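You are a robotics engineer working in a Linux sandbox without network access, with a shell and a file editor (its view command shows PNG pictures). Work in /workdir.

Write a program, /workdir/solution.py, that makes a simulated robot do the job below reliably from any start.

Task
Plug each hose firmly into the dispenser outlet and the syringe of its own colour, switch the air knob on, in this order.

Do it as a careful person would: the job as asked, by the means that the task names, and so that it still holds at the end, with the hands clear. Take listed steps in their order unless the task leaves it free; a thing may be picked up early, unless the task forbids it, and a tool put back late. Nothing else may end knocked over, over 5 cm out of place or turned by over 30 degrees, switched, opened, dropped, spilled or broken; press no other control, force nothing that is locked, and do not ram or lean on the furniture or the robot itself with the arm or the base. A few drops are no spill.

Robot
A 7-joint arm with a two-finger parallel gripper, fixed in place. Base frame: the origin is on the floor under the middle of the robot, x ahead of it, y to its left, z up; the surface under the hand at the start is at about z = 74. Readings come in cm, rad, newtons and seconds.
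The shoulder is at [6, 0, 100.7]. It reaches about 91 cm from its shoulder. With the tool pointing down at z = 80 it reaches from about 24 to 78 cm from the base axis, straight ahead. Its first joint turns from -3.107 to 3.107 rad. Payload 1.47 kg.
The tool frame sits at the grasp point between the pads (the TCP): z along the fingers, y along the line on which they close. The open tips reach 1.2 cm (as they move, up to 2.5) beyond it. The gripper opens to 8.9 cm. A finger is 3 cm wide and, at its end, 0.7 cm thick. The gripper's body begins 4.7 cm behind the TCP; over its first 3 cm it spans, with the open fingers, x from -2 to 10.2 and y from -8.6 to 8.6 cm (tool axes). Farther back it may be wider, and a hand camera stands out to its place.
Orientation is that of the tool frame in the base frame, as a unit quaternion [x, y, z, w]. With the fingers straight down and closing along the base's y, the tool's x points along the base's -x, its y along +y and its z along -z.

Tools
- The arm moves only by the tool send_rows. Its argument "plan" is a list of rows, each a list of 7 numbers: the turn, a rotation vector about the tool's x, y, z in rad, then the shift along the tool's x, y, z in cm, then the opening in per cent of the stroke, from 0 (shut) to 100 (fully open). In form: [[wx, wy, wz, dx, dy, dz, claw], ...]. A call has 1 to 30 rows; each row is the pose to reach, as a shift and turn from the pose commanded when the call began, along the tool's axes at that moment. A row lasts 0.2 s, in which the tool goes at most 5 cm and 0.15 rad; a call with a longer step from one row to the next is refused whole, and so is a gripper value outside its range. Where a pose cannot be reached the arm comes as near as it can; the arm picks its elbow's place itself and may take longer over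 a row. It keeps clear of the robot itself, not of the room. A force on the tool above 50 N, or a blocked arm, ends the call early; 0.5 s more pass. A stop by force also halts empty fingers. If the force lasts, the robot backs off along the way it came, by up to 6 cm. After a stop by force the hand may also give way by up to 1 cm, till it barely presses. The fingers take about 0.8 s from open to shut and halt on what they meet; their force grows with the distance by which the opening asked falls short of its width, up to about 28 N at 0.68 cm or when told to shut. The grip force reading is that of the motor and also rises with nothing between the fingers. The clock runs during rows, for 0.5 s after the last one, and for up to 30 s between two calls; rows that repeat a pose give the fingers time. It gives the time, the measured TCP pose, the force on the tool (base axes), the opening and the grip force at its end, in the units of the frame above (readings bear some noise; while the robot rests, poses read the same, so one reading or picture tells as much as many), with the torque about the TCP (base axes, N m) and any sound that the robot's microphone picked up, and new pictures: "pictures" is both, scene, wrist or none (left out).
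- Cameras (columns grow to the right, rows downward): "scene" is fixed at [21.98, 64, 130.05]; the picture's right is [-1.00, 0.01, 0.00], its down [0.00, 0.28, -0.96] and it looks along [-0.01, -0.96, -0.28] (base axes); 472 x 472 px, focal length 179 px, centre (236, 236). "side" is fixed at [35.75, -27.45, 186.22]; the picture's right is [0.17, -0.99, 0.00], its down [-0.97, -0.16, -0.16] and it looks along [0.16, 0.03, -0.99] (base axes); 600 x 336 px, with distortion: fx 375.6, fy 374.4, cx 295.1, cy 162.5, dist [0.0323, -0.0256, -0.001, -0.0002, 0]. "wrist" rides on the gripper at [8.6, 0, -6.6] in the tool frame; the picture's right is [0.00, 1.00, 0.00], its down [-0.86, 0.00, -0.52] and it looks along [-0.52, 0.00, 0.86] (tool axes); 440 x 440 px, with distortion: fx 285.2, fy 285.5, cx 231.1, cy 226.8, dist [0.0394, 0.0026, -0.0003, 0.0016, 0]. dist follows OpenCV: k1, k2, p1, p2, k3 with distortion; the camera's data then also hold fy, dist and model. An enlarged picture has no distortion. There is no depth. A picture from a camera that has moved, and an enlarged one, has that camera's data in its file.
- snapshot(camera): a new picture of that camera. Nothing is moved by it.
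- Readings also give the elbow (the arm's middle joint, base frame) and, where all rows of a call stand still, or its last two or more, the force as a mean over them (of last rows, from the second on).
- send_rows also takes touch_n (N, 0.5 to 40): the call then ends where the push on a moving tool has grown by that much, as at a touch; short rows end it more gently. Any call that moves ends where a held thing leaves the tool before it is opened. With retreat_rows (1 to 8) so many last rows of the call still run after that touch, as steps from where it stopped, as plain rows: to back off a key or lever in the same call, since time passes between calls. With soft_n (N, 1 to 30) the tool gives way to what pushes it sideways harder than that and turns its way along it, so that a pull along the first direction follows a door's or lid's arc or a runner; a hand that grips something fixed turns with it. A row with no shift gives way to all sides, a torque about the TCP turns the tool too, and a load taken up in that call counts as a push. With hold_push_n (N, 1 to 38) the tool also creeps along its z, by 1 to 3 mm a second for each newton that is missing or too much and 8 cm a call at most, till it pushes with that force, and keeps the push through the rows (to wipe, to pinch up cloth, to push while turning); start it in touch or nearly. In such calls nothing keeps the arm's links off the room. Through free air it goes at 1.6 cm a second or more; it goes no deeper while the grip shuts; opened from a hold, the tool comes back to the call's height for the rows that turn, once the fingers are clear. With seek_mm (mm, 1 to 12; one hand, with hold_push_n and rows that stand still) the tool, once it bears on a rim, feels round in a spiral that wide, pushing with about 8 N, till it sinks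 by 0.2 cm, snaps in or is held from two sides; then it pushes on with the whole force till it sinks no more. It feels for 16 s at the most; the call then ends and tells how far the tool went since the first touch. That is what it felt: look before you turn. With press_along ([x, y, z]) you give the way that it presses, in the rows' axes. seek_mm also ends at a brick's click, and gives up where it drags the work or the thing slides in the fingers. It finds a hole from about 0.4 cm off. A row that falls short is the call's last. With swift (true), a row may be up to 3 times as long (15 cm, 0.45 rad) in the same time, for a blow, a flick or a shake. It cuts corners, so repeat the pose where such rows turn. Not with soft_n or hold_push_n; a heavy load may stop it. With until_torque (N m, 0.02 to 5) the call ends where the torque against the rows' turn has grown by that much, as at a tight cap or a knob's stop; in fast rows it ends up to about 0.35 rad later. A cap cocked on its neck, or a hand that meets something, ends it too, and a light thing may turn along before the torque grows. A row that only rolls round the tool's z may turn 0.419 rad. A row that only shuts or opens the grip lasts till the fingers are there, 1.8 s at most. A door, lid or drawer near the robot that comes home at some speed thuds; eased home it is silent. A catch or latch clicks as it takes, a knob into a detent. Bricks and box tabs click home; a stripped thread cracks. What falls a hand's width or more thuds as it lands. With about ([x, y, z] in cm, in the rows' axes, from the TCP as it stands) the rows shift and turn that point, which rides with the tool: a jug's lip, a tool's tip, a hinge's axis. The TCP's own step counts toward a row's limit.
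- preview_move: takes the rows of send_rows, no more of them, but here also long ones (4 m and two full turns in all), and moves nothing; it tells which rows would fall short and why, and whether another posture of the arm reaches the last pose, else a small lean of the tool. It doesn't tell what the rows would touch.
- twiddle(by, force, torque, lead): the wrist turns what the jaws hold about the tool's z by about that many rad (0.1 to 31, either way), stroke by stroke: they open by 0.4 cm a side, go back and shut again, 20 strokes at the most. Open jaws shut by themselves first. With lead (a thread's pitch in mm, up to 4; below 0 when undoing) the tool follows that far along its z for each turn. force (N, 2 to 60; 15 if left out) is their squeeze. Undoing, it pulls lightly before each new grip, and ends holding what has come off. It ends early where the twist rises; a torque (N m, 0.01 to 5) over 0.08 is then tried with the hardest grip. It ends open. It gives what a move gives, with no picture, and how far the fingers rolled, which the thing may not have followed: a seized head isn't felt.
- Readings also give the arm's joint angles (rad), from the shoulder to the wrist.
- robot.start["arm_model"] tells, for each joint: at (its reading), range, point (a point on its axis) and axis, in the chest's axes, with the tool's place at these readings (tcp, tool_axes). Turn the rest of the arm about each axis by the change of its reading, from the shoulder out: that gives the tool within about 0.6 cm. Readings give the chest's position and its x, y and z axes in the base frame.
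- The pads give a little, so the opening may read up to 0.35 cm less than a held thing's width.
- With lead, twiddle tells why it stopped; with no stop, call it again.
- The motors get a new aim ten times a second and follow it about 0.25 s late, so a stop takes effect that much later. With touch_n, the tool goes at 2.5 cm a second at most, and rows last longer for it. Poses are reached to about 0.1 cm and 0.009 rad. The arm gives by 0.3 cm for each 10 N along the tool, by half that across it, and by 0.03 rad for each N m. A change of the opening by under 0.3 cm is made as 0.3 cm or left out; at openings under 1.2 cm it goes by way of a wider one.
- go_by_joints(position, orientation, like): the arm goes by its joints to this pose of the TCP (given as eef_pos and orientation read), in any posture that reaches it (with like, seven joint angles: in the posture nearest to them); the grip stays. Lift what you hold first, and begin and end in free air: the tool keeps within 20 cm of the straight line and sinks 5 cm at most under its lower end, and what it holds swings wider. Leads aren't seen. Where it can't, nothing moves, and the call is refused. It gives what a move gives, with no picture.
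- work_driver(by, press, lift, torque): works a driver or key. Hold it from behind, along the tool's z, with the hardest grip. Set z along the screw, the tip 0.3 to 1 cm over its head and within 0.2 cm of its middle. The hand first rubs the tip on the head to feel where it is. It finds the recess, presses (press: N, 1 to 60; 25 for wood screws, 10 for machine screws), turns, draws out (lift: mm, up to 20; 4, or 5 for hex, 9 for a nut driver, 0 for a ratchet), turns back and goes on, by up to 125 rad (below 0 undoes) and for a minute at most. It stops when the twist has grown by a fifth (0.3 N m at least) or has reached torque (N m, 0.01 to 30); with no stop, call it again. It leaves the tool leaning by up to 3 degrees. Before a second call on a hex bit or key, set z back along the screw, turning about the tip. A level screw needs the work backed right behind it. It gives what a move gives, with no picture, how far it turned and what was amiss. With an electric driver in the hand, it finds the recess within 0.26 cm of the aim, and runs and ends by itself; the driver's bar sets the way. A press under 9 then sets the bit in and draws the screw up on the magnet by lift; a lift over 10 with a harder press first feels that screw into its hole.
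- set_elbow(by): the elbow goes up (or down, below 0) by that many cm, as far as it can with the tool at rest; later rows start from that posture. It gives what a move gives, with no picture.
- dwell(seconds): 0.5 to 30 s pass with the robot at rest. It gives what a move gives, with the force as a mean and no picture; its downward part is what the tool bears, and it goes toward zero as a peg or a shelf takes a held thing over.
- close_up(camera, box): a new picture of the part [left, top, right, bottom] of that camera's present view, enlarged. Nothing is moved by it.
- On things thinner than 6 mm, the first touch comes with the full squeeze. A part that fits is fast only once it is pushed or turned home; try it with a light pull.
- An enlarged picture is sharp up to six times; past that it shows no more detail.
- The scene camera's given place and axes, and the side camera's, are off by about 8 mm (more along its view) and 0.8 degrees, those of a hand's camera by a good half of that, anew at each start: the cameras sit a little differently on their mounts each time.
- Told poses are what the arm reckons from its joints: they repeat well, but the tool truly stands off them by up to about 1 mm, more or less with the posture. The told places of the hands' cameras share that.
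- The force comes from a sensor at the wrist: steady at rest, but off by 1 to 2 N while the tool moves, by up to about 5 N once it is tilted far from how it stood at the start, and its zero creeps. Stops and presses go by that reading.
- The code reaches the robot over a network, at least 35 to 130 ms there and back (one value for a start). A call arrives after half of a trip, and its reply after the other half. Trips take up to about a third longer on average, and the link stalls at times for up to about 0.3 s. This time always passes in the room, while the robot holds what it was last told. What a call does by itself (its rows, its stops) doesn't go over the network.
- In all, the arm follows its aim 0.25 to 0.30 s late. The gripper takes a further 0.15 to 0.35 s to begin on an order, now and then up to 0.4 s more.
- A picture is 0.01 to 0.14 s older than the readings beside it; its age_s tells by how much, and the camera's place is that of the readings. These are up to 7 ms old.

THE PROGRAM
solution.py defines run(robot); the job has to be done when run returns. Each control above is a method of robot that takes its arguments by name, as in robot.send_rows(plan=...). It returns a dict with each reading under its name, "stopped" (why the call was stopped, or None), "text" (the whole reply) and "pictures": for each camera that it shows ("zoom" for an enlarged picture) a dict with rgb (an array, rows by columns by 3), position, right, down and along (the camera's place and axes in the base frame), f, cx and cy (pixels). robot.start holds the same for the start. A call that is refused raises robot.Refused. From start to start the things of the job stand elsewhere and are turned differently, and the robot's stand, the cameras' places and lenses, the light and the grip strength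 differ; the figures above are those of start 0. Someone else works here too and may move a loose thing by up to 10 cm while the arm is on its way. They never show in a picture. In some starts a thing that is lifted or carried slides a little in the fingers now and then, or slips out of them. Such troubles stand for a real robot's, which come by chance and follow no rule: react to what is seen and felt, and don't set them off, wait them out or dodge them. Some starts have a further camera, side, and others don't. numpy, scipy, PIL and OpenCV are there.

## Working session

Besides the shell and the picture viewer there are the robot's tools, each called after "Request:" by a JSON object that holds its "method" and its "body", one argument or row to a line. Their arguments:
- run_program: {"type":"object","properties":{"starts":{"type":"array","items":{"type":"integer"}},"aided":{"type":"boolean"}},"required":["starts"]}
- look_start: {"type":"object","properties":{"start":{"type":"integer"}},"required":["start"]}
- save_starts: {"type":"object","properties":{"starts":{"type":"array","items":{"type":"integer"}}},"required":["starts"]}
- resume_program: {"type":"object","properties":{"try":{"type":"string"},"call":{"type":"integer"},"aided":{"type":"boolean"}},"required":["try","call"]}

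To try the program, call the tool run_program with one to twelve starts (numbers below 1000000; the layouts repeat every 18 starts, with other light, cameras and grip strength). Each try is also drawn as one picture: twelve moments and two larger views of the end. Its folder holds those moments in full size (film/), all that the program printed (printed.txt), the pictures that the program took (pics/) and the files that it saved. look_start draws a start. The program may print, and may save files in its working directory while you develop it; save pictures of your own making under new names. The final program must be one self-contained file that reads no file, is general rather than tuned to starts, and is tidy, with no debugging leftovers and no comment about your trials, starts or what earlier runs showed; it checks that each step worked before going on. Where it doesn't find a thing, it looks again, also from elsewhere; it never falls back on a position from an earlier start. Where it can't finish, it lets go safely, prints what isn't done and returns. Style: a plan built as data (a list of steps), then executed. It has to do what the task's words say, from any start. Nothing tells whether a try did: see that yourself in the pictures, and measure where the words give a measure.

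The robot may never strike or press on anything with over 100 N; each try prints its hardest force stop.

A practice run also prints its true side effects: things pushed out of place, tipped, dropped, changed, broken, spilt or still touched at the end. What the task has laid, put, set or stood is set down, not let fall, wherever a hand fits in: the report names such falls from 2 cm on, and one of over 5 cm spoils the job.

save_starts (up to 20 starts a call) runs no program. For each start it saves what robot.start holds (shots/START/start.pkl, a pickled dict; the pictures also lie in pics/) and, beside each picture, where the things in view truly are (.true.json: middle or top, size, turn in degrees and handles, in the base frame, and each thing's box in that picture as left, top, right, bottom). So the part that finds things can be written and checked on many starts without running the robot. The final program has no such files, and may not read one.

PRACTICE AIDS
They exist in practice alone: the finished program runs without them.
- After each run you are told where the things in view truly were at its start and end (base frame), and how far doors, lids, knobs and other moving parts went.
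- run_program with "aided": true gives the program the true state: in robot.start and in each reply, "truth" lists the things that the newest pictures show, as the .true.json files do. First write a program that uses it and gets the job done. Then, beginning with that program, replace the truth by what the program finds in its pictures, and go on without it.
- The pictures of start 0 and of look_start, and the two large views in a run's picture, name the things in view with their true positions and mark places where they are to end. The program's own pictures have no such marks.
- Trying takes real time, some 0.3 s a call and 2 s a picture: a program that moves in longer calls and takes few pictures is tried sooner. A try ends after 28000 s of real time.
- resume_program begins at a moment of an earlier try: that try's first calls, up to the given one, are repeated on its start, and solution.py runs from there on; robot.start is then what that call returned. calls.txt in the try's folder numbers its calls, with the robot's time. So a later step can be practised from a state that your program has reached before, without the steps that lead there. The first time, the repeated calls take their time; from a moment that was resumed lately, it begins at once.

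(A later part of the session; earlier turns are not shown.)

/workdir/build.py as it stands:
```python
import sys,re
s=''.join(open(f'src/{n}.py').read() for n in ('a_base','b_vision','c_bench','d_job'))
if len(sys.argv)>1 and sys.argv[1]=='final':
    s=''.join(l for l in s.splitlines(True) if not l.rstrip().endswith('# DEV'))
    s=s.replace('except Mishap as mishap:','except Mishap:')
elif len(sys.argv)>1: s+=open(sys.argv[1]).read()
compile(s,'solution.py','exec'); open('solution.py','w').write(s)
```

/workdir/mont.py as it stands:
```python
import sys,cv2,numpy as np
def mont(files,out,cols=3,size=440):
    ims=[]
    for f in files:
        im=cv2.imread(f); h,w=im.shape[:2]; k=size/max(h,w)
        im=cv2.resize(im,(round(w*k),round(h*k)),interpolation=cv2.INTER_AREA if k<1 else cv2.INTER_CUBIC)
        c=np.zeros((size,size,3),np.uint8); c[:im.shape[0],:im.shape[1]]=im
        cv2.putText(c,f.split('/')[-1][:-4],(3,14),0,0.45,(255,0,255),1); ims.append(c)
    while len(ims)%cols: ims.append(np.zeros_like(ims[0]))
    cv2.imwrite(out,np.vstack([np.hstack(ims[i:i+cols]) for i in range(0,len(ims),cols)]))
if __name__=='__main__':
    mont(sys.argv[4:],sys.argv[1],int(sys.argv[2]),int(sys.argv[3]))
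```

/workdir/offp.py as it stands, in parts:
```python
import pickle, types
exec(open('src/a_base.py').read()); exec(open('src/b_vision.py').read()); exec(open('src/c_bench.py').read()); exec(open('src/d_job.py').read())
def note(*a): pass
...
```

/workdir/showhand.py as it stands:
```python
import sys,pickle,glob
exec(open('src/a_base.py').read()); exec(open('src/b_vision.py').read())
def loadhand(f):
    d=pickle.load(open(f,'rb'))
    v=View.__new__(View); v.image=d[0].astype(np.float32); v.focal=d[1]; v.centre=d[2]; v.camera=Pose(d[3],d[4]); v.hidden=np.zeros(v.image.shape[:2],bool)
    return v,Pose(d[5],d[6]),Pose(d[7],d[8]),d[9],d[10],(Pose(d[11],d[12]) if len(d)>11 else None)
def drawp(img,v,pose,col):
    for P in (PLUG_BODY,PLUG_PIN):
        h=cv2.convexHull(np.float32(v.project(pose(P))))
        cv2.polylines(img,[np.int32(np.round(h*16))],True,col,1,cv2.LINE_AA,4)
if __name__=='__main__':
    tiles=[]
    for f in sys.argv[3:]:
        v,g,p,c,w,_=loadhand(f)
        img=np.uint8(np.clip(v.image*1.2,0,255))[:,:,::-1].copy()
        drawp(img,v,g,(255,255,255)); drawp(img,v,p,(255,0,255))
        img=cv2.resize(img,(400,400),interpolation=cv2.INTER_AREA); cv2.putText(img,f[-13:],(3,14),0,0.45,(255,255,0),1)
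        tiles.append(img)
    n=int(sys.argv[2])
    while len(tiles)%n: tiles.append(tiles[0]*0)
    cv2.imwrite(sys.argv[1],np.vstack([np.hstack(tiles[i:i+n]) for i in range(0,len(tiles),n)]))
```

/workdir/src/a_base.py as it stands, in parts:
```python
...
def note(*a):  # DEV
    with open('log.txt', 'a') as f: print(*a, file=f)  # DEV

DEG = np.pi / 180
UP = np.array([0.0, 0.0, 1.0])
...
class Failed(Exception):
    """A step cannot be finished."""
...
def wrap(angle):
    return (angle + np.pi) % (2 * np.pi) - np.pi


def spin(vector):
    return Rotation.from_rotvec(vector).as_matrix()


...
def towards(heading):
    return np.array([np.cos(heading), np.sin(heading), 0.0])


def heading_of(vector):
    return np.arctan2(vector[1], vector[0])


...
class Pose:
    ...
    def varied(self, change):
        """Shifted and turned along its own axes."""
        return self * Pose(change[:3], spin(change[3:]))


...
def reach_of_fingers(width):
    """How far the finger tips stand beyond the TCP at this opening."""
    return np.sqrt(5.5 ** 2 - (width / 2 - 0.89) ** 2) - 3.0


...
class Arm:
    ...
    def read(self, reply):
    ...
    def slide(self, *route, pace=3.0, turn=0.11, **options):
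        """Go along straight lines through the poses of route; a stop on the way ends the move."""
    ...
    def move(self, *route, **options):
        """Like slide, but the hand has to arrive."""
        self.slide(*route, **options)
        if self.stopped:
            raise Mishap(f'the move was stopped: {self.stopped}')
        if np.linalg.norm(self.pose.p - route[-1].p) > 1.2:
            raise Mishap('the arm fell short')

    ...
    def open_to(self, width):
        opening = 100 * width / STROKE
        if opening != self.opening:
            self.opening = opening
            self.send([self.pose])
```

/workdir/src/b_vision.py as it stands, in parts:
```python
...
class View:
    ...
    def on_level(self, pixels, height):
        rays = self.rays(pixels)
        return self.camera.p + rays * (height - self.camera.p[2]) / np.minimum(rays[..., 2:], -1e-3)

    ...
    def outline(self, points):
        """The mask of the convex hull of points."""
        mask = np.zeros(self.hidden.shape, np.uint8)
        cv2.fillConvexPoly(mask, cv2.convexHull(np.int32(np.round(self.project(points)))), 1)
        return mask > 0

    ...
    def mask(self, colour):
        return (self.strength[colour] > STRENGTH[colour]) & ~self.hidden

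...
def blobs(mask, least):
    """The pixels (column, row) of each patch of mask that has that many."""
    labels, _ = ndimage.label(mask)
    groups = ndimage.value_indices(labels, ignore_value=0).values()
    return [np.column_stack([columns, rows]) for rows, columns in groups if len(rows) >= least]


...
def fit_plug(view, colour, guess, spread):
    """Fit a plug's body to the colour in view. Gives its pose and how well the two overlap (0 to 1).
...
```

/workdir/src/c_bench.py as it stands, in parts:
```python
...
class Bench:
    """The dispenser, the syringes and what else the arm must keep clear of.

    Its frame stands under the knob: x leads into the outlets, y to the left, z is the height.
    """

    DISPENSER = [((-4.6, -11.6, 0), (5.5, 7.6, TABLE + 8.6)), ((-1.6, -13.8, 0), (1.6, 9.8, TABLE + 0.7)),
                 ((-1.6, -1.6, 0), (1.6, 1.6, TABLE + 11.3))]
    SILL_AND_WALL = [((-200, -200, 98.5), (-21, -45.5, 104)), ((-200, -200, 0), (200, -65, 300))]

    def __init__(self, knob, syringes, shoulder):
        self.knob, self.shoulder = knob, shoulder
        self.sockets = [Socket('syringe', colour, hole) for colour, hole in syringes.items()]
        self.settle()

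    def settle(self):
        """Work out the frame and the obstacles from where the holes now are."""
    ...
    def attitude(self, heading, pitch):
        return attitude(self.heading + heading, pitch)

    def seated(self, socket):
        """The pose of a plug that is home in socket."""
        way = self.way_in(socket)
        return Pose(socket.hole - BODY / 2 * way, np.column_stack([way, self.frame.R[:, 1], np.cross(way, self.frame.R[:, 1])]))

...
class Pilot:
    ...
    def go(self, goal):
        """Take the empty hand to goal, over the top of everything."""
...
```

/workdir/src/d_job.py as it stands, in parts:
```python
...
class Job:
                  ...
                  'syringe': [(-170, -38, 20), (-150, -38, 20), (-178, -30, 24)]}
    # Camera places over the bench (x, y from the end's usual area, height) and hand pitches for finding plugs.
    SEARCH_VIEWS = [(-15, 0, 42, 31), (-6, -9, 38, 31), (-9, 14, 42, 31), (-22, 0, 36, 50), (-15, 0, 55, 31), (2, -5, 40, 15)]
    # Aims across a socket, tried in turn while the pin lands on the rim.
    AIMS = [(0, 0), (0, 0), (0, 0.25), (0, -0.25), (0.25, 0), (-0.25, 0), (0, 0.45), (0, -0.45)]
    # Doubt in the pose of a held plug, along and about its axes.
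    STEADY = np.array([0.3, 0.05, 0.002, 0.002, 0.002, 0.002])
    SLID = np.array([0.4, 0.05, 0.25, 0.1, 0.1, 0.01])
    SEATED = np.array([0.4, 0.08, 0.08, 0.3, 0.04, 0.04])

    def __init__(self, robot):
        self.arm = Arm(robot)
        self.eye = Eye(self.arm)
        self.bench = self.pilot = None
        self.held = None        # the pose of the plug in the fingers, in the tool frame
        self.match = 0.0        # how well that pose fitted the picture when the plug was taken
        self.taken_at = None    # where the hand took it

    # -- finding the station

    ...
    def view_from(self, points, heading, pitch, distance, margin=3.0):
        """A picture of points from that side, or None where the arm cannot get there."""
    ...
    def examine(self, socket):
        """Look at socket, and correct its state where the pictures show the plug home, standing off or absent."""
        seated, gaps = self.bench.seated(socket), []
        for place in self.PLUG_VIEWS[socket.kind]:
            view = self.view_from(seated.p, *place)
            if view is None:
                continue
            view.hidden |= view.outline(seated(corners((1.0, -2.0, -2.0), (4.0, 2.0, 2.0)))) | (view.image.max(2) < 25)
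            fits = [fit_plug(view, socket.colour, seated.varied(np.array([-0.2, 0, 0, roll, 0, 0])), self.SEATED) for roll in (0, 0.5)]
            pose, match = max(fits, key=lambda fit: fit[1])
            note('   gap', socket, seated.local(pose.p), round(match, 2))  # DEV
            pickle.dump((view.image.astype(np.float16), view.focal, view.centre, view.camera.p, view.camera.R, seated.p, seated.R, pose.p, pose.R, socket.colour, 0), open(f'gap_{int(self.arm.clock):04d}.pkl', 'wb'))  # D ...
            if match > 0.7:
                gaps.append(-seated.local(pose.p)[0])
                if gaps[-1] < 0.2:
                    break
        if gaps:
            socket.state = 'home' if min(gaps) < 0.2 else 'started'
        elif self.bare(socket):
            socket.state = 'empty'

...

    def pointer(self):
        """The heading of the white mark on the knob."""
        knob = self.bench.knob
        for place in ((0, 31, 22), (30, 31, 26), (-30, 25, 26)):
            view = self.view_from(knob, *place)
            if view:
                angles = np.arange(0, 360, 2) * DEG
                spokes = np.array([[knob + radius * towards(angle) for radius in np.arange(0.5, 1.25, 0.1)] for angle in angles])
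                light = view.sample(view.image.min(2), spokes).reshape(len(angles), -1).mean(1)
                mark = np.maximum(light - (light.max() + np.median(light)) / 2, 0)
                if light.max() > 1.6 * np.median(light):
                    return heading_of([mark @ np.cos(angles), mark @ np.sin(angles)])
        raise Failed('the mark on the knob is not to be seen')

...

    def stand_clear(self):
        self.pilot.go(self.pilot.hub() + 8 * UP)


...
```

View /workdir/runs/016_start1/film.png

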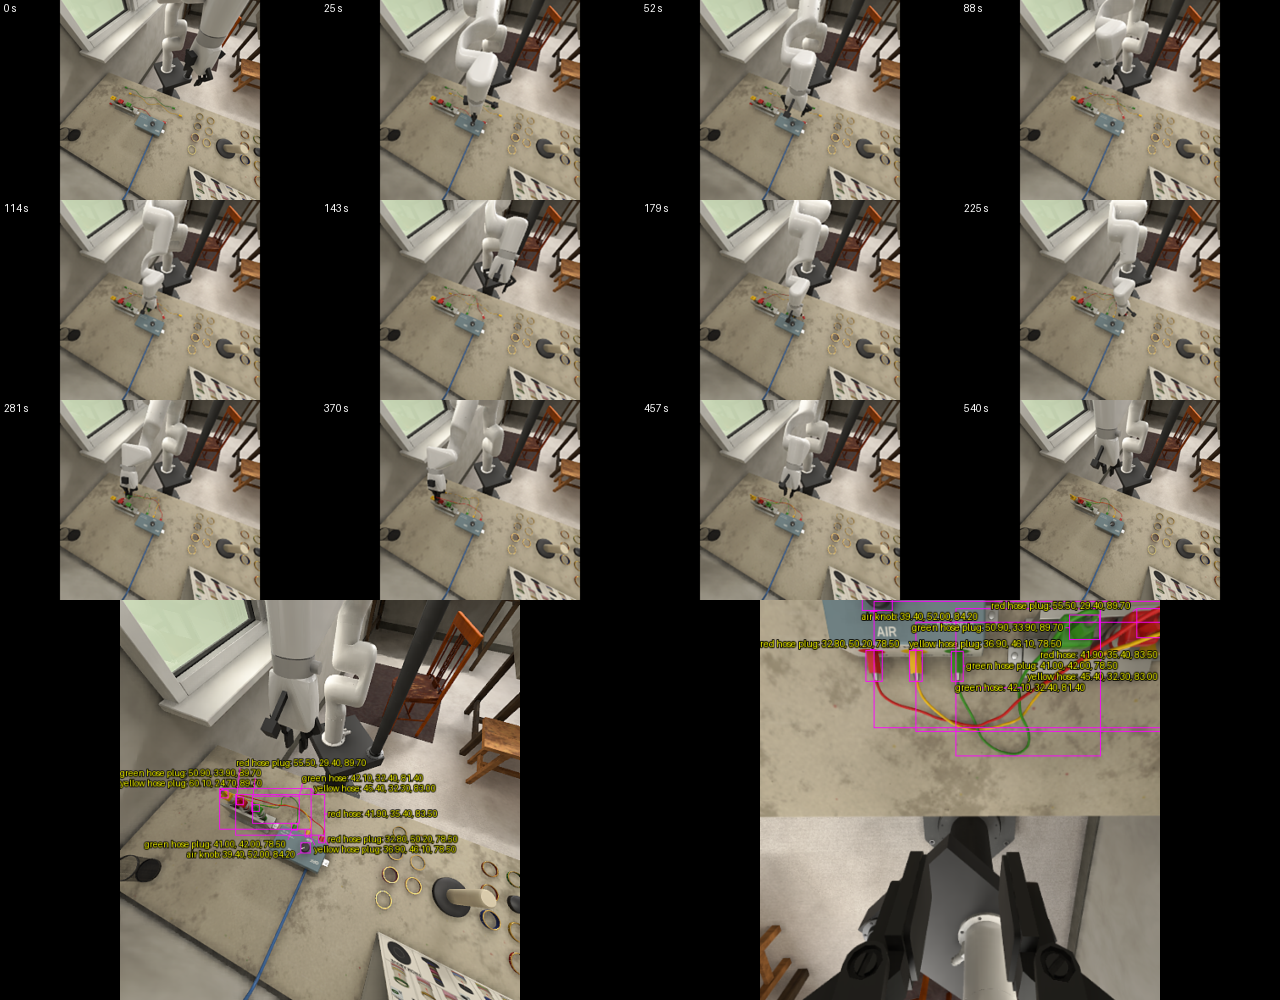

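```bash
cd /workdir && python showhand.py m1.png 6 runs/016_start1/gap_*.pkl runs/016_start3/gap_*.pkl; ls runs/016_start3/pics/*zoom.png | tail -5 > l.txt; python mont.py m2.png 5 480 $(cat l.txt); python - <<'EOF'
import cv2,numpy as np
a=cv2.imread('/workdir/m1.png');b=cv2.imread('/workdir/m2.png')
cv2.imwrite('/workdir/m.png',cv2.resize(np.vstack([a,b[:,:2400]]),None,fx=0.75,fy=0.75,interpolation=cv2.INTER_AREA))
EOF
tail -62 runs/016_start3/calls.txt | head -30
```

```text
270 402.2 s send_rows
271 402.2 s close_up
272 404.9 s send_rows
273 406.8 s go_by_joints
274 408.0 s send_rows
275 408.1 s close_up
276 411.6 s send_rows
277 413.6 s go_by_joints
278 414.6 s send_rows
279 414.6 s close_up
280 416.5 s send_rows
281 418.7 s go_by_joints
282 420.1 s send_rows
283 421.3 s send_rows
284 424.1 s send_rows
285 426.1 s send_rows
286 432.5 s send_rows
287 433.7 s send_rows
288 435.3 s send_rows
289 436.8 s send_rows
290 438.9 s go_by_joints
291 439.9 s send_rows
292 439.9 s close_up
293 441.0 s send_rows
294 443.1 s go_by_joints
295 445.3 s send_rows
296 449.1 s send_rows
297 450.5 s send_rows
298 451.8 s send_rows
299 453.2 s send_rows
```

View /workdir/m.png

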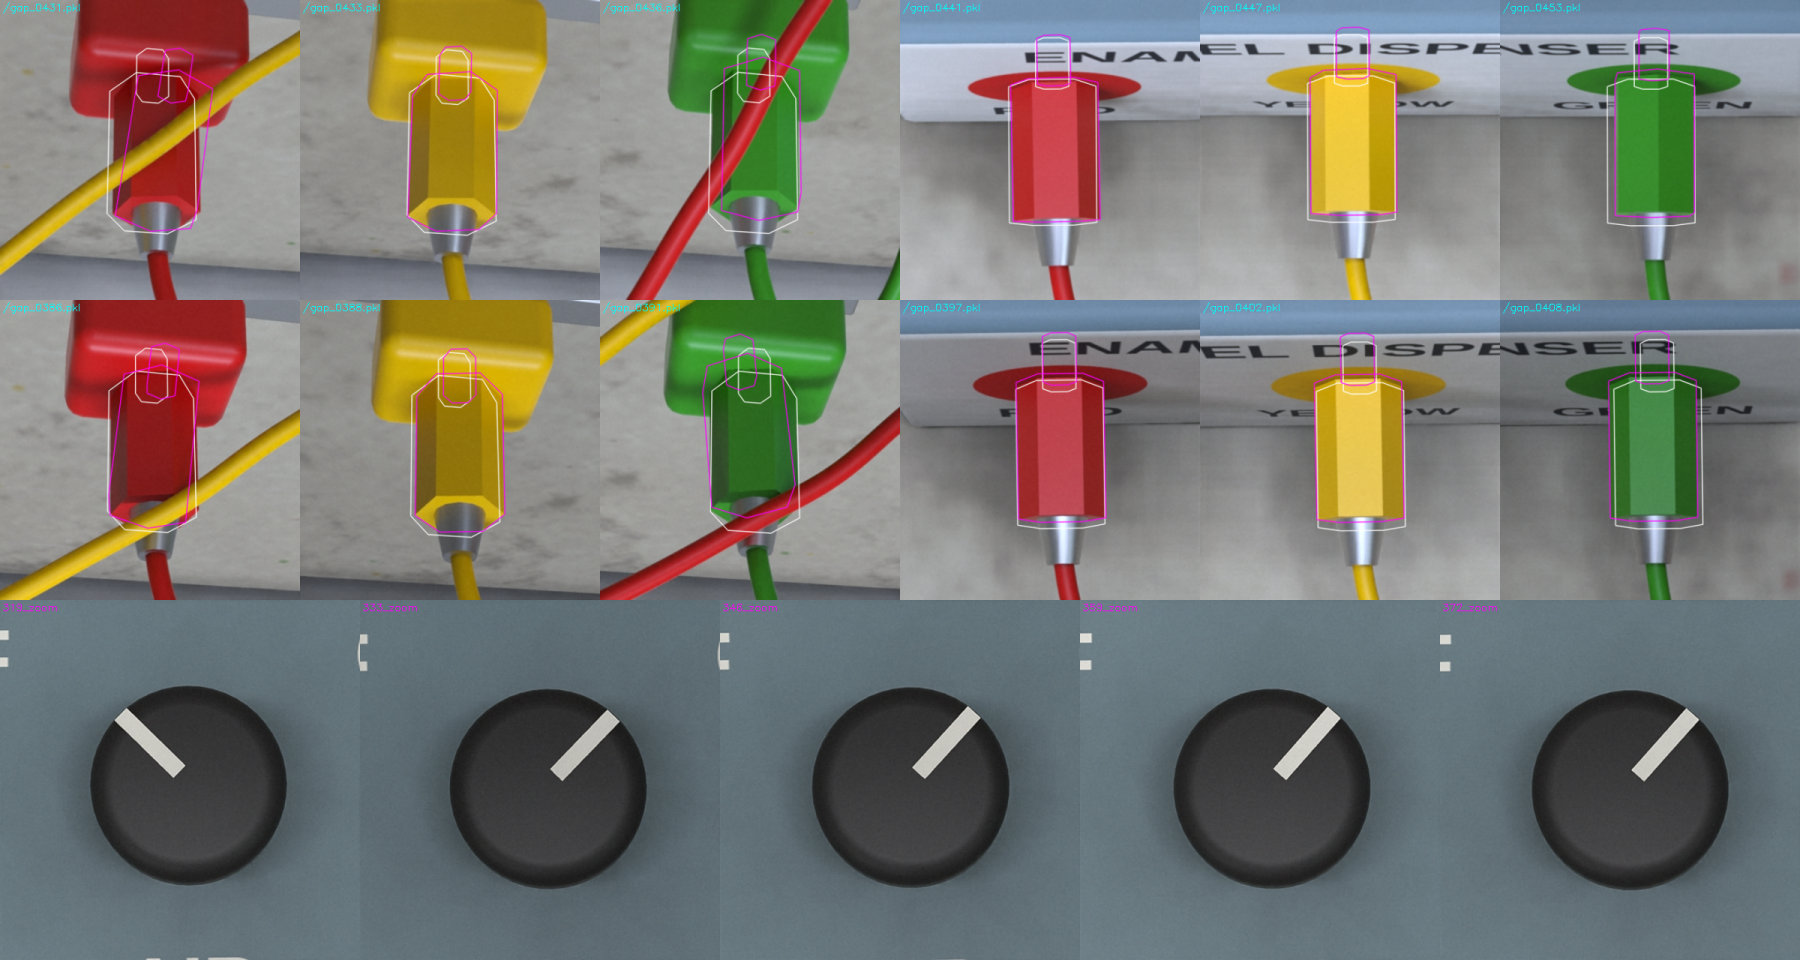

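```bash
cd /workdir && grep -B16 -A17 'insert red syringe' runs/016_start1/log.txt | cut -c1-120; grep -B16 -A17 'insert green syringe' runs/016_start3/log.txt | cut -c1-120; grep -B14 'insert green outlet' runs/016_start[13]/log.txt | cut -c1-120
```

```text
   down [0.   0.05 0.05] [ 0.5 -0.4  0. ]
   width 1.66
   inspect [-0.05  0.   -0.  ] [-0.    0.06 -0.  ] 0.978 1.66 tip [-0.05  0.   -0.  ]
   carry 12 [array([-10.85, -33.81,  79.5 ]), array([-15.61, -30.81,  84.13]), array([-12.36, -27.81,  94.75]), array([ 
   inspect [-0.01  0.   -0.  ] [-0.    0.05  0.01] 0.973 1.66 tip [-0.01  0.   -0.  ]
      touch [1.56 2.   2.92] [ 0.04  0.02 -0.06]
      5 [-0.16  0.07  4.46] [ 0.06  0.03 -0.14] 1.66
      10 [ 0.18 -0.4   8.83] [ 0.06  0.03 -0.23] 1.66
      14 [ 0.86 -0.35 12.35] [ 0.05  0.04 -0.29] 1.66
      18 [ 1.76 -0.29 15.4 ] [ 0.04  0.04 -0.41] 1.66
      22 [-0.36 -0.42 21.42] [ 0.05  0.04 -0.49] 1.66
      25 [ 0.27  0.18 24.09] [ 0.06  0.03 -0.53] 1.66
      28 [ 0.73 -0.34 25.37] [ 0.08  0.03 -0.71] 1.66
      31 [ 0.91 -1.21 26.22] [-0.08  0.02 -1.11] 1.66
      4 [0.17 1.18 5.19] [-0.09  0.01 -1.12] 1.66
      0 [-1.81 -1.49  0.11] [-0.09  0.01 -1.11] 1.66
355.1 insert red syringe (0, 0) stiff
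   ferrule 0.7
      touch [-1.14  0.22  2.91] [ 0.   -0.01  0.  ]
      8 [-0.72  0.17  8.41] [ 0.   -0.02  0.  ] 0.7
      15 [ 0.7  -0.5  13.86] [-0.03 -0.01 -0.  ] 0.7
      22 [-0.35  0.21 22.41] [-0.02 -0.03 -0.01] 0.7
   ! 368.3 None ['heard: snap']
      27 [-0.77 -0.82 22.5 ] [-0.21 -0.01 -0.5 ] 0.7
      24 [-0.24 -0.22 23.7 ] [-0.2  -0.02 -0.51] 0.7
      4 [-0.24  0.85  4.21] [-0.22 -0.05 -0.5 ] 0.7
      0 [-0.3  -0.06  0.5 ] [-0.23 -0.04 -0.5 ] 0.7
      -4 [-1.06  0.31 -1.75] [-0.2  -0.03 -0.5 ] 0.7
      0 [-1.88 -0.21 -3.52] [-0.2  -0.04 -0.49] 0.7
374.6 behind red syringe home
    blob yellow [53.12 14.22 74.74] -40 overlap 0.9 [0.3 0. ]
383.7 free syringe yellow [-16.52 -36.57  74.74] -84 True True
    blob yellow [53.22 14.22 74.68] -39 overlap 0.98 [0.37 0.  ]
   relook [ 0.1   0.01 -0.06] 0.99808195248254 [([36.9, 46.1, 78.5], -44.0), ([53.2, 14.2, 74.7], -129.0)] [53.22 14.22 
   down [0.09 0.09 0.02] [-0.8  0.7  0.5]
   width 1.68
   inspect [-0.09 -0.04 -0.  ] [-0.   -0.09 -0.01] 0.977 1.68 tip [-0.09 -0.04  0.  ]
   carry 0 [array([-22.29, -31.02,  79.5 ]), array([-12.59, -21.22,  94.71]), array([ -6.59, -21.22,  94.71])]
   inspect [-0.01 -0.03 -0.  ] [-0.   -0.09 -0.01] 0.979 1.68 tip [-0.01 -0.03  0.  ]
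      touch [-0.65 -0.21  2.94] [-0.04 -0.08 -0.  ]
      5 [-1.3   0.25  5.13] [-0.02 -0.09 -0.06] 1.68
      10 [ 0.77 -0.7   8.02] [-0.04 -0.07 -0.16] 1.68
      14 [ 1.51 -0.74 12.01] [-0.03 -0.05 -0.32] 1.68
      18 [ 0.04 -0.51 17.28] [-0.03 -0.05 -0.37] 1.68
      22 [-0.1   0.35 20.84] [-0.04 -0.07 -0.41] 1.68
      25 [ 0.75 -0.88 24.  ] [-0.05 -0.08 -0.45] 1.68
      28 [-0.28 -0.28 24.88] [-0.15 -0.11 -0.79] 1.68
      31 [ 2.3  -1.39 25.96] [-0.22 -0.11 -1.15] 1.68
      4 [-0.58  0.91  5.56] [-0.21 -0.11 -1.15] 1.68
      0 [-0.55  1.12 -0.4 ] [-0.22 -0.11 -1.16] 1.68
249.9 insert green syringe (0, 0) stiff
   ferrule 0.68
      touch [-1.29  0.83  3.84] [ 0.02 -0.02  0.  ]
      8 [0.16 0.56 7.65] [ 0.01 -0.02 -0.  ] 0.68
      15 [-0.52  0.13 15.08] [ 0.01 -0.02 -0.  ] 0.68
   ! 263.8 None ['heard: snap']
      22 [ 0.82 -1.28 18.67] [-0.11  0.02 -0.39] 0.72
      19 [-0.68 -0.38 18.37] [-0.1  -0.01 -0.39] 0.72
      4 [-0.32  1.09  4.63] [-0.1  -0.04 -0.39] 0.72
      0 [0.49 0.04 0.16] [-0.1  -0.03 -0.39] 0.72
      -4 [-1.03 -0.45 -2.2 ] [-0.09 -0.05 -0.39] 0.72
      0 [ 0.66 -0.09 -2.22] [-0.07 -0.06 -0.39] 0.68
271.1 behind green syringe home
    blob red [ 55.62 -51.17  74.75] -87 overlap 0.92 [0.38 0.  ]
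281.6 free syringe red [-13.81 -40.13  74.75] -87 True True
    blob red [ 55.74 -51.05  74.77] -87 overlap 0.99 [0.38 0.  ]
   relook [0.12 0.13 0.02] 0.9924034818980964 [([63.7, -7.7, 78.5], -91.0), ([55.7, -51.1, 74.7], -177.0)] [ 55.74 -51.0
   down [ 0.   -0.03 -0.1 ] [-0.8  0.8  0.2]
runs/016_start1/log.txt-   inspect [ 0.01  0.06 -0.  ] [-0.02 -0.01 -0.02] 0.962 1.54 tip [ 0.01  0.05 -0.  ]
runs/016_start1/log.txt-      touch [-3.68 -0.99  0.6 ] [ 0.07 -0.06 -0.02]
runs/016_start1/log.txt-      5 [-4.86 -0.12 -0.35] [ 0.14 -0.04  0.  ] 1.54
runs/016_start1/log.txt-      10 [-7.2   0.14 -2.13] [ 0.21 -0.05  0.02] 1.54
runs/016_start1/log.txt-      14 [-10.87   0.42  -0.6 ] [ 0.33 -0.05  0.01] 1.54
runs/016_start1/log.txt-      18 [-14.49   0.36  -2.31] [ 0.38 -0.06  0.02] 1.54
runs/016_start1/log.txt-      22 [-20.2   -0.26  -0.94] [ 0.46 -0.04 -0.  ] 1.54
runs/016_start1/log.txt-   ! 128.5 None ['heard: snap']
runs/016_start1/log.txt-      25 [-15.5    0.61  -4.54] [ 0.85 -0.03  0.01] 1.54
runs/016_start1/log.txt-      22 [-20.53  -0.22  -0.51] [ 0.92 -0.02  0.02] 1.54
runs/016_start1/log.txt-      4 [-7.62  0.12  2.21] [ 0.91 -0.02  0.  ] 1.54
runs/016_start1/log.txt-      0 [0.38 0.3  1.  ] [ 0.9  -0.03  0.01] 1.54
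runs/016_start1/log.txt-      -4 [ 7.13  1.09 -0.44] [ 0.91 -0.06  0.  ] 1.54
runs/016_start1/log.txt-      0 [-0.36 -0.27 -0.37] [ 0.9  -0.06 -0.  ] 1.54
runs/016_start1/log.txt:134.5 insert green outlet (0, 0) home
--
runs/016_start3/log.txt-      5 [-5.38  0.22  0.86] [0.02 0.03 0.05] 1.68
runs/016_start3/log.txt-      10 [-7.09 -0.5  -1.18] [0.08 0.04 0.05] 1.68
runs/016_start3/log.txt-      14 [-10.86  -0.41  -1.85] [0.15 0.07 0.03] 1.68
runs/016_start3/log.txt-      18 [-14.96  -0.79  -1.26] [0.28 0.04 0.04] 1.68
runs/016_start3/log.txt-      22 [-19.26  -0.33  -1.41] [0.3  0.05 0.04] 1.68
runs/016_start3/log.txt-      25 [-22.92  -0.46  -0.43] [0.42 0.03 0.04] 1.68
runs/016_start3/log.txt-      28 [-25.57  -0.94  -1.84] [0.44 0.04 0.04] 1.68
runs/016_start3/log.txt-   ! 94.4 None ['heard: snap']
runs/016_start3/log.txt-      31 [-22.1   -1.73  -3.4 ] [0.85 0.05 0.15] 1.68
runs/016_start3/log.txt-      28 [-26.76  -0.51  -1.19] [0.97 0.03 0.09] 1.68
runs/016_start3/log.txt-      4 [-6.37  0.46  1.61] [0.97 0.03 0.06] 1.68
runs/016_start3/log.txt-      0 [-1.89  1.36  1.01] [0.97 0.03 0.06] 1.68
runs/016_start3/log.txt-      -4 [4.2  0.9  0.52] [0.97 0.02 0.06] 1.68
runs/016_start3/log.txt-      0 [ 1.84 -1.14 -0.36] [0.97 0.03 0.06] 1.68
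runs/016_start3/log.txt:100.9 insert green outlet (0, 0) home
```

```bash
cd /workdir && python - <<'EOF'
s=open('src/d_job.py').read()
a=s.index("    def pointer(self):"); b=s.index("    def stand_clear")
s=s[:a]+'''    def turn_left(self):
        """The clockwise turn that the white bar on the knob still lacks to point at ON."""
        knob = self.bench.knob
        for place in ((0, 31, 22), (30, 31, 26), (-30, 25, 26)):
            view = self.view_from(knob, *place)
            if view is None:
                continue
            top = view.outline([knob + 1.4 * towards(angle) for angle in np.arange(0, 6.3, 0.2)])
            light = view.image.min(2)
            bright = top & (light > (np.percentile(light[top], 99) + np.median(light[top])) / 2)
            bar = view.on_level(max(blobs(bright, 1), key=len, default=np.zeros((3, 2))), knob[2])
            _, extents, axes = np.linalg.svd(bar - bar.mean(0), full_matrices=False)
            if extents[0] > 2.5 * extents[1] and np.linalg.norm(bar.mean(0) - knob) > 0.3:
                heading = heading_of(axes[0] * np.sign(axes[0] @ (bar.mean(0) - knob)))
                return wrap(heading - self.bench.heading - self.bench.ON)
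        raise Failed('the bar on the knob is not to be seen')

    def switch_on(self):
        """Turn the knob clockwise until its bar points at ON."""
        arm, bench = self.arm, self.bench
        loose = [str(socket) for socket in bench.sockets if socket.state != 'home']
        if loose:
            raise Failed('the air stays off, for no plug is home in the ' + ', '.join(loose))
        left = self.turn_left()
        for _ in range(4):
            pose = Pose(bench.knob + (reach_of_fingers(3.0) - 1.0) * UP, bench.attitude(left / 2, 0))
            self.pilot.go(pose + 5 * UP)
            arm.open_to(5.0)
            arm.move(pose, pace=0.5, touch_n=4)
            arm.open_to(0)
            note('   knob width', arm.width, arm.force, left / DEG)  # DEV
            arm.slide(Pose(arm.pose.p, spin(-(left + 3 * DEG) * UP) @ arm.pose.R), turn=0.06, until_torque=1.0)
            note('   turned', arm.reply['ft_torque'], arm.force, arm.stopped)  # DEV
            arm.open_to(5.0)
            arm.move(arm.pose + 5 * UP, pace=1.5)
            left = self.turn_left()
            note('   left', left / DEG)  # DEV
            if left < 4 * DEG:
                return
        raise Failed('the knob does not reach ON')

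'''+s[b:]
s=s.replace('''(view.image.max(2) < 25)
            fits = [fit_plug(view, socket.colour, seated.varied(np.array([-0.2,''','''(view.image.max(2) < 25)
            view.hidden |= ndimage.binary_dilation(view.clutter & ~view.mask(socket.colour), iterations=4)
            fits = [fit_plug(view, socket.colour, seated.varied(np.array([-0.1,''')
s=s.replace("if gaps[-1] < 0.2:","if gaps[-1] < self.FLUSH:").replace("'home' if min(gaps) < 0.2 else","'home' if min(gaps) < self.FLUSH else")
s=s.replace('''    SEATED = np.array([0.4, 0.08, 0.08, 0.3, 0.04, 0.04])
''','''    SEATED = np.array([0.4, 0.08, 0.08, 0.3, 0.04, 0.04])
    # The widest gap under a plug that counts as home.
    FLUSH = 0.12
''')
open('src/d_job.py','w').write(s)
s=open('src/c_bench.py').read()
s=s.replace('''    SILL_AND_WALL = ''','''    ON = -45 * DEG
    SILL_AND_WALL = ''')
open('src/c_bench.py','w').write(s)
EOF
python build.py; cat > lg.sh <<'EOF'
#!/bin/bash
# compact log
for d in "$@"; do echo "== $d"; grep -v '^      ' $d/log.txt | grep -v 'blob\|relook\|down \[\|^   width\|carry\|station\|heard: snap\|^ \[\|^  *\[\|True True\|via hub' | sed 's/the commanded pose.*//' | awk '!/inspect/ || ($0 !~ /0\.9[6-9]/)' | cut -c1-140; done
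EOF
chmod +x lg.sh
```

```text
(no output)
```

Request:
{"method": "run_program", "body": {
  "starts": [7,15,17,6],
  "aided": true
}}

```text
start 7: the program ran to its end; ended at 753 s after 468 calls; force stops 0; side effects: none; picture: runs/017_start7/film.png
truly, at the start (base frame, cm): yellow hose middle [24.3, 40.9, 74.3]; yellow hose plug middle [0.1, 41.2, 74.7], turned 89.0 degrees; yellow hose plug middle [48.5, 40.7, 74.7], turned -91.0 degrees; green hose middle [36.0, 56.2, 74.3]; green hose plug middle [11.7, 55.5, 74.7], turned 95.0 degrees; green hose plug middle [59.9, 60.1, 74.7], turned -85.0 degrees; red hose middle [29.3, 60.1, 74.8]; red hose plug middle [4.2, 57.3, 74.7], turned 100.0 degrees; red hose plug middle [51.9, 65.8, 74.7], turned -79.0 degrees; air knob middle [11.1, 64.6, 84.2], turned to 0.0 degrees (shut 0.0, open 90.0)
truly, at the end (base frame, cm): yellow hose middle [29.3, 54.0, 84.4]; yellow hose plug middle [13.5, 58.7, 78.5], turned 0.0 degrees; yellow hose plug middle [45.0, 60.0, 89.7], turned 131.0 degrees; green hose middle [28.9, 53.3, 82.9]; green hose plug middle [19.3, 58.7, 78.4], turned 1.0 degrees; green hose plug middle [32.0, 60.0, 89.7], turned 131.0 degrees; red hose middle [29.3, 60.1, 74.8]; red hose plug middle [4.2, 57.3, 74.7], turned 100.0 degrees; red hose plug middle [51.9, 65.8, 74.7], turned -79.0 degrees; air knob middle [11.1, 64.6, 84.2], turned to 0.0 degrees (shut 0.0, open 90.0)
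truly, parts that move: air knob turns from 0 (shut) to 90 (open) degrees: 0 at the start, 0 to 0 on the way, 0 at the end
Not done: lay the plug for the second syringe free (the red hose cannot be reached).
Not done: plug the third outlet (the red plug could not be laid free).
Not done: plug the second syringe (the red hose cannot be reached).
Not done: check all plugs (the red plug could not be laid free).
Not done: switch the air on (the air stays off, for no plug is home in the red syringe, red outlet).

start 15: the program ran to its end; ended at 585 s after 370 calls; force stops 0; side effects: none; picture: runs/017_start15/film.png
truly, at the start (base frame, cm): yellow hose middle [31.6, 15.8, 74.3]; yellow hose plug middle [14.4, 32.8, 74.7], turned 45.0 degrees; yellow hose plug middle [48.8, -1.2, 74.7], turned -135.0 degrees; green hose middle [42.0, 24.5, 74.4]; green hose plug middle [30.9, 45.4, 74.7], turned 35.0 degrees; green hose plug middle [53.8, 4.1, 74.7], turned -144.0 degrees; red hose middle [48.2, 20.8, 74.3]; red hose plug middle [29.9, 36.0, 74.7], turned 48.0 degrees; red hose plug middle [67.0, 6.1, 74.7], turned -131.0 degrees; air knob middle [39.4, 44.9, 84.2], turned to 0.0 degrees (shut 0.0, open 90.0)
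truly, at the end (base frame, cm): yellow hose middle [45.4, 24.9, 83.5]; yellow hose plug middle [36.9, 39.0, 78.5], turned -44.0 degrees; yellow hose plug middle [60.1, 17.6, 89.7], turned 85.0 degrees; green hose middle [41.0, 27.4, 82.3]; green hose plug middle [41.0, 34.9, 78.5], turned -45.0 degrees; green hose plug middle [50.9, 26.9, 89.7], turned 89.0 degrees; red hose middle [41.5, 29.4, 83.5]; red hose plug middle [32.8, 43.1, 78.5], turned -43.0 degrees; red hose plug middle [55.5, 22.3, 89.7], turned 85.0 degrees; air knob middle [39.4, 44.9, 84.2], turned to 90.0 degrees (shut 0.0, open 90.0)
truly, parts that move: air knob turns from 0 (shut) to 90 (open) degrees: 0 at the start, 0 to 90 on the way, 90 at the end

start 17: the program ran to its end; ended at 576 s after 367 calls; force stops 0; side effects: none; picture: runs/017_start17/film.png
truly, at the start (base frame, cm): yellow hose middle [28.6, 29.3, 74.3]; yellow hose plug middle [13.6, 48.3, 74.7], turned 38.0 degrees; yellow hose plug middle [43.6, 10.2, 74.7], turned -142.0 degrees; green hose middle [48.7, 30.5, 74.5]; green hose plug middle [31.7, 47.7, 74.7], turned 48.0 degrees; green hose plug middle [67.7, 15.3, 74.7], turned -132.0 degrees; red hose middle [42.6, 32.2, 74.3]; red hose plug middle [24.4, 48.2, 74.7], turned 49.0 degrees; red hose plug middle [60.8, 16.2, 74.7], turned -131.0 degrees; air knob middle [42.9, 48.4, 84.2], turned to 0.0 degrees (shut 0.0, open 90.0)
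truly, at the end (base frame, cm): yellow hose middle [48.7, 28.6, 84.6]; yellow hose plug middle [40.4, 42.5, 78.5], turned -47.0 degrees; yellow hose plug middle [63.6, 21.2, 89.8], turned 85.0 degrees; green hose middle [45.2, 28.5, 82.8]; green hose plug middle [44.6, 38.5, 78.5], turned -44.0 degrees; green hose plug middle [54.4, 30.5, 89.7], turned 85.0 degrees; red hose middle [45.2, 33.3, 83.4]; red hose plug middle [36.3, 46.7, 78.5], turned -46.0 degrees; red hose plug middle [59.0, 25.8, 89.7], turned 87.0 degrees; air knob middle [42.9, 48.4, 84.2], turned to 90.0 degrees (shut 0.0, open 90.0)
truly, parts that move: air knob turns from 0 (shut) to 90 (open) degrees: 0 at the start, 0 to 90 on the way, 90 at the end

start 6: the program ran to its end; ended at 951 s after 593 calls; force stops 0; side effects: none; picture: runs/017_start6/film.png
truly, at the start (base frame, cm): yellow hose middle [57.6, 11.4, 74.4]; yellow hose plug middle [38.5, 26.0, 74.8], turned 49.0 degrees; yellow hose plug middle [76.8, -3.1, 74.7], turned -128.0 degrees; green hose middle [50.5, 19.5, 74.4]; green hose plug middle [32.9, 35.7, 74.7], turned 47.0 degrees; green hose plug middle [68.5, 4.0, 74.7], turned -125.0 degrees; red hose middle [62.7, 21.6, 74.3]; red hose plug middle [43.9, 36.7, 74.7], turned 54.0 degrees; red hose plug middle [83.2, 8.3, 74.7], turned -126.0 degrees; air knob middle [53.5, 44.9, 84.2], turned to 0.0 degrees (shut 0.0, open 90.0)
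truly, at the end (base frame, cm): yellow hose middle [60.3, 24.7, 83.5]; yellow hose plug middle [51.1, 39.0, 78.5], turned -43.0 degrees; yellow hose plug middle [74.2, 17.7, 89.7], turned 89.0 degrees; green hose middle [56.0, 25.4, 81.4]; green hose plug middle [55.1, 34.9, 78.5], turned -44.0 degrees; green hose plug middle [65.0, 26.8, 89.8], turned 87.0 degrees; red hose middle [55.2, 28.5, 81.5]; red hose plug middle [47.0, 43.1, 78.5], turned -43.0 degrees; red hose plug middle [69.6, 22.3, 89.7], turned 86.0 degrees; air knob middle [53.5, 44.9, 84.2], turned to 90.0 degrees (shut 0.0, open 90.0)
truly, parts that move: air knob turns from 0 (shut) to 90 (open) degrees: 0 at the start, 0 to 90 on the way, 90 at the end
Not done: plug the first syringe (the green plug could not be laid free).
```

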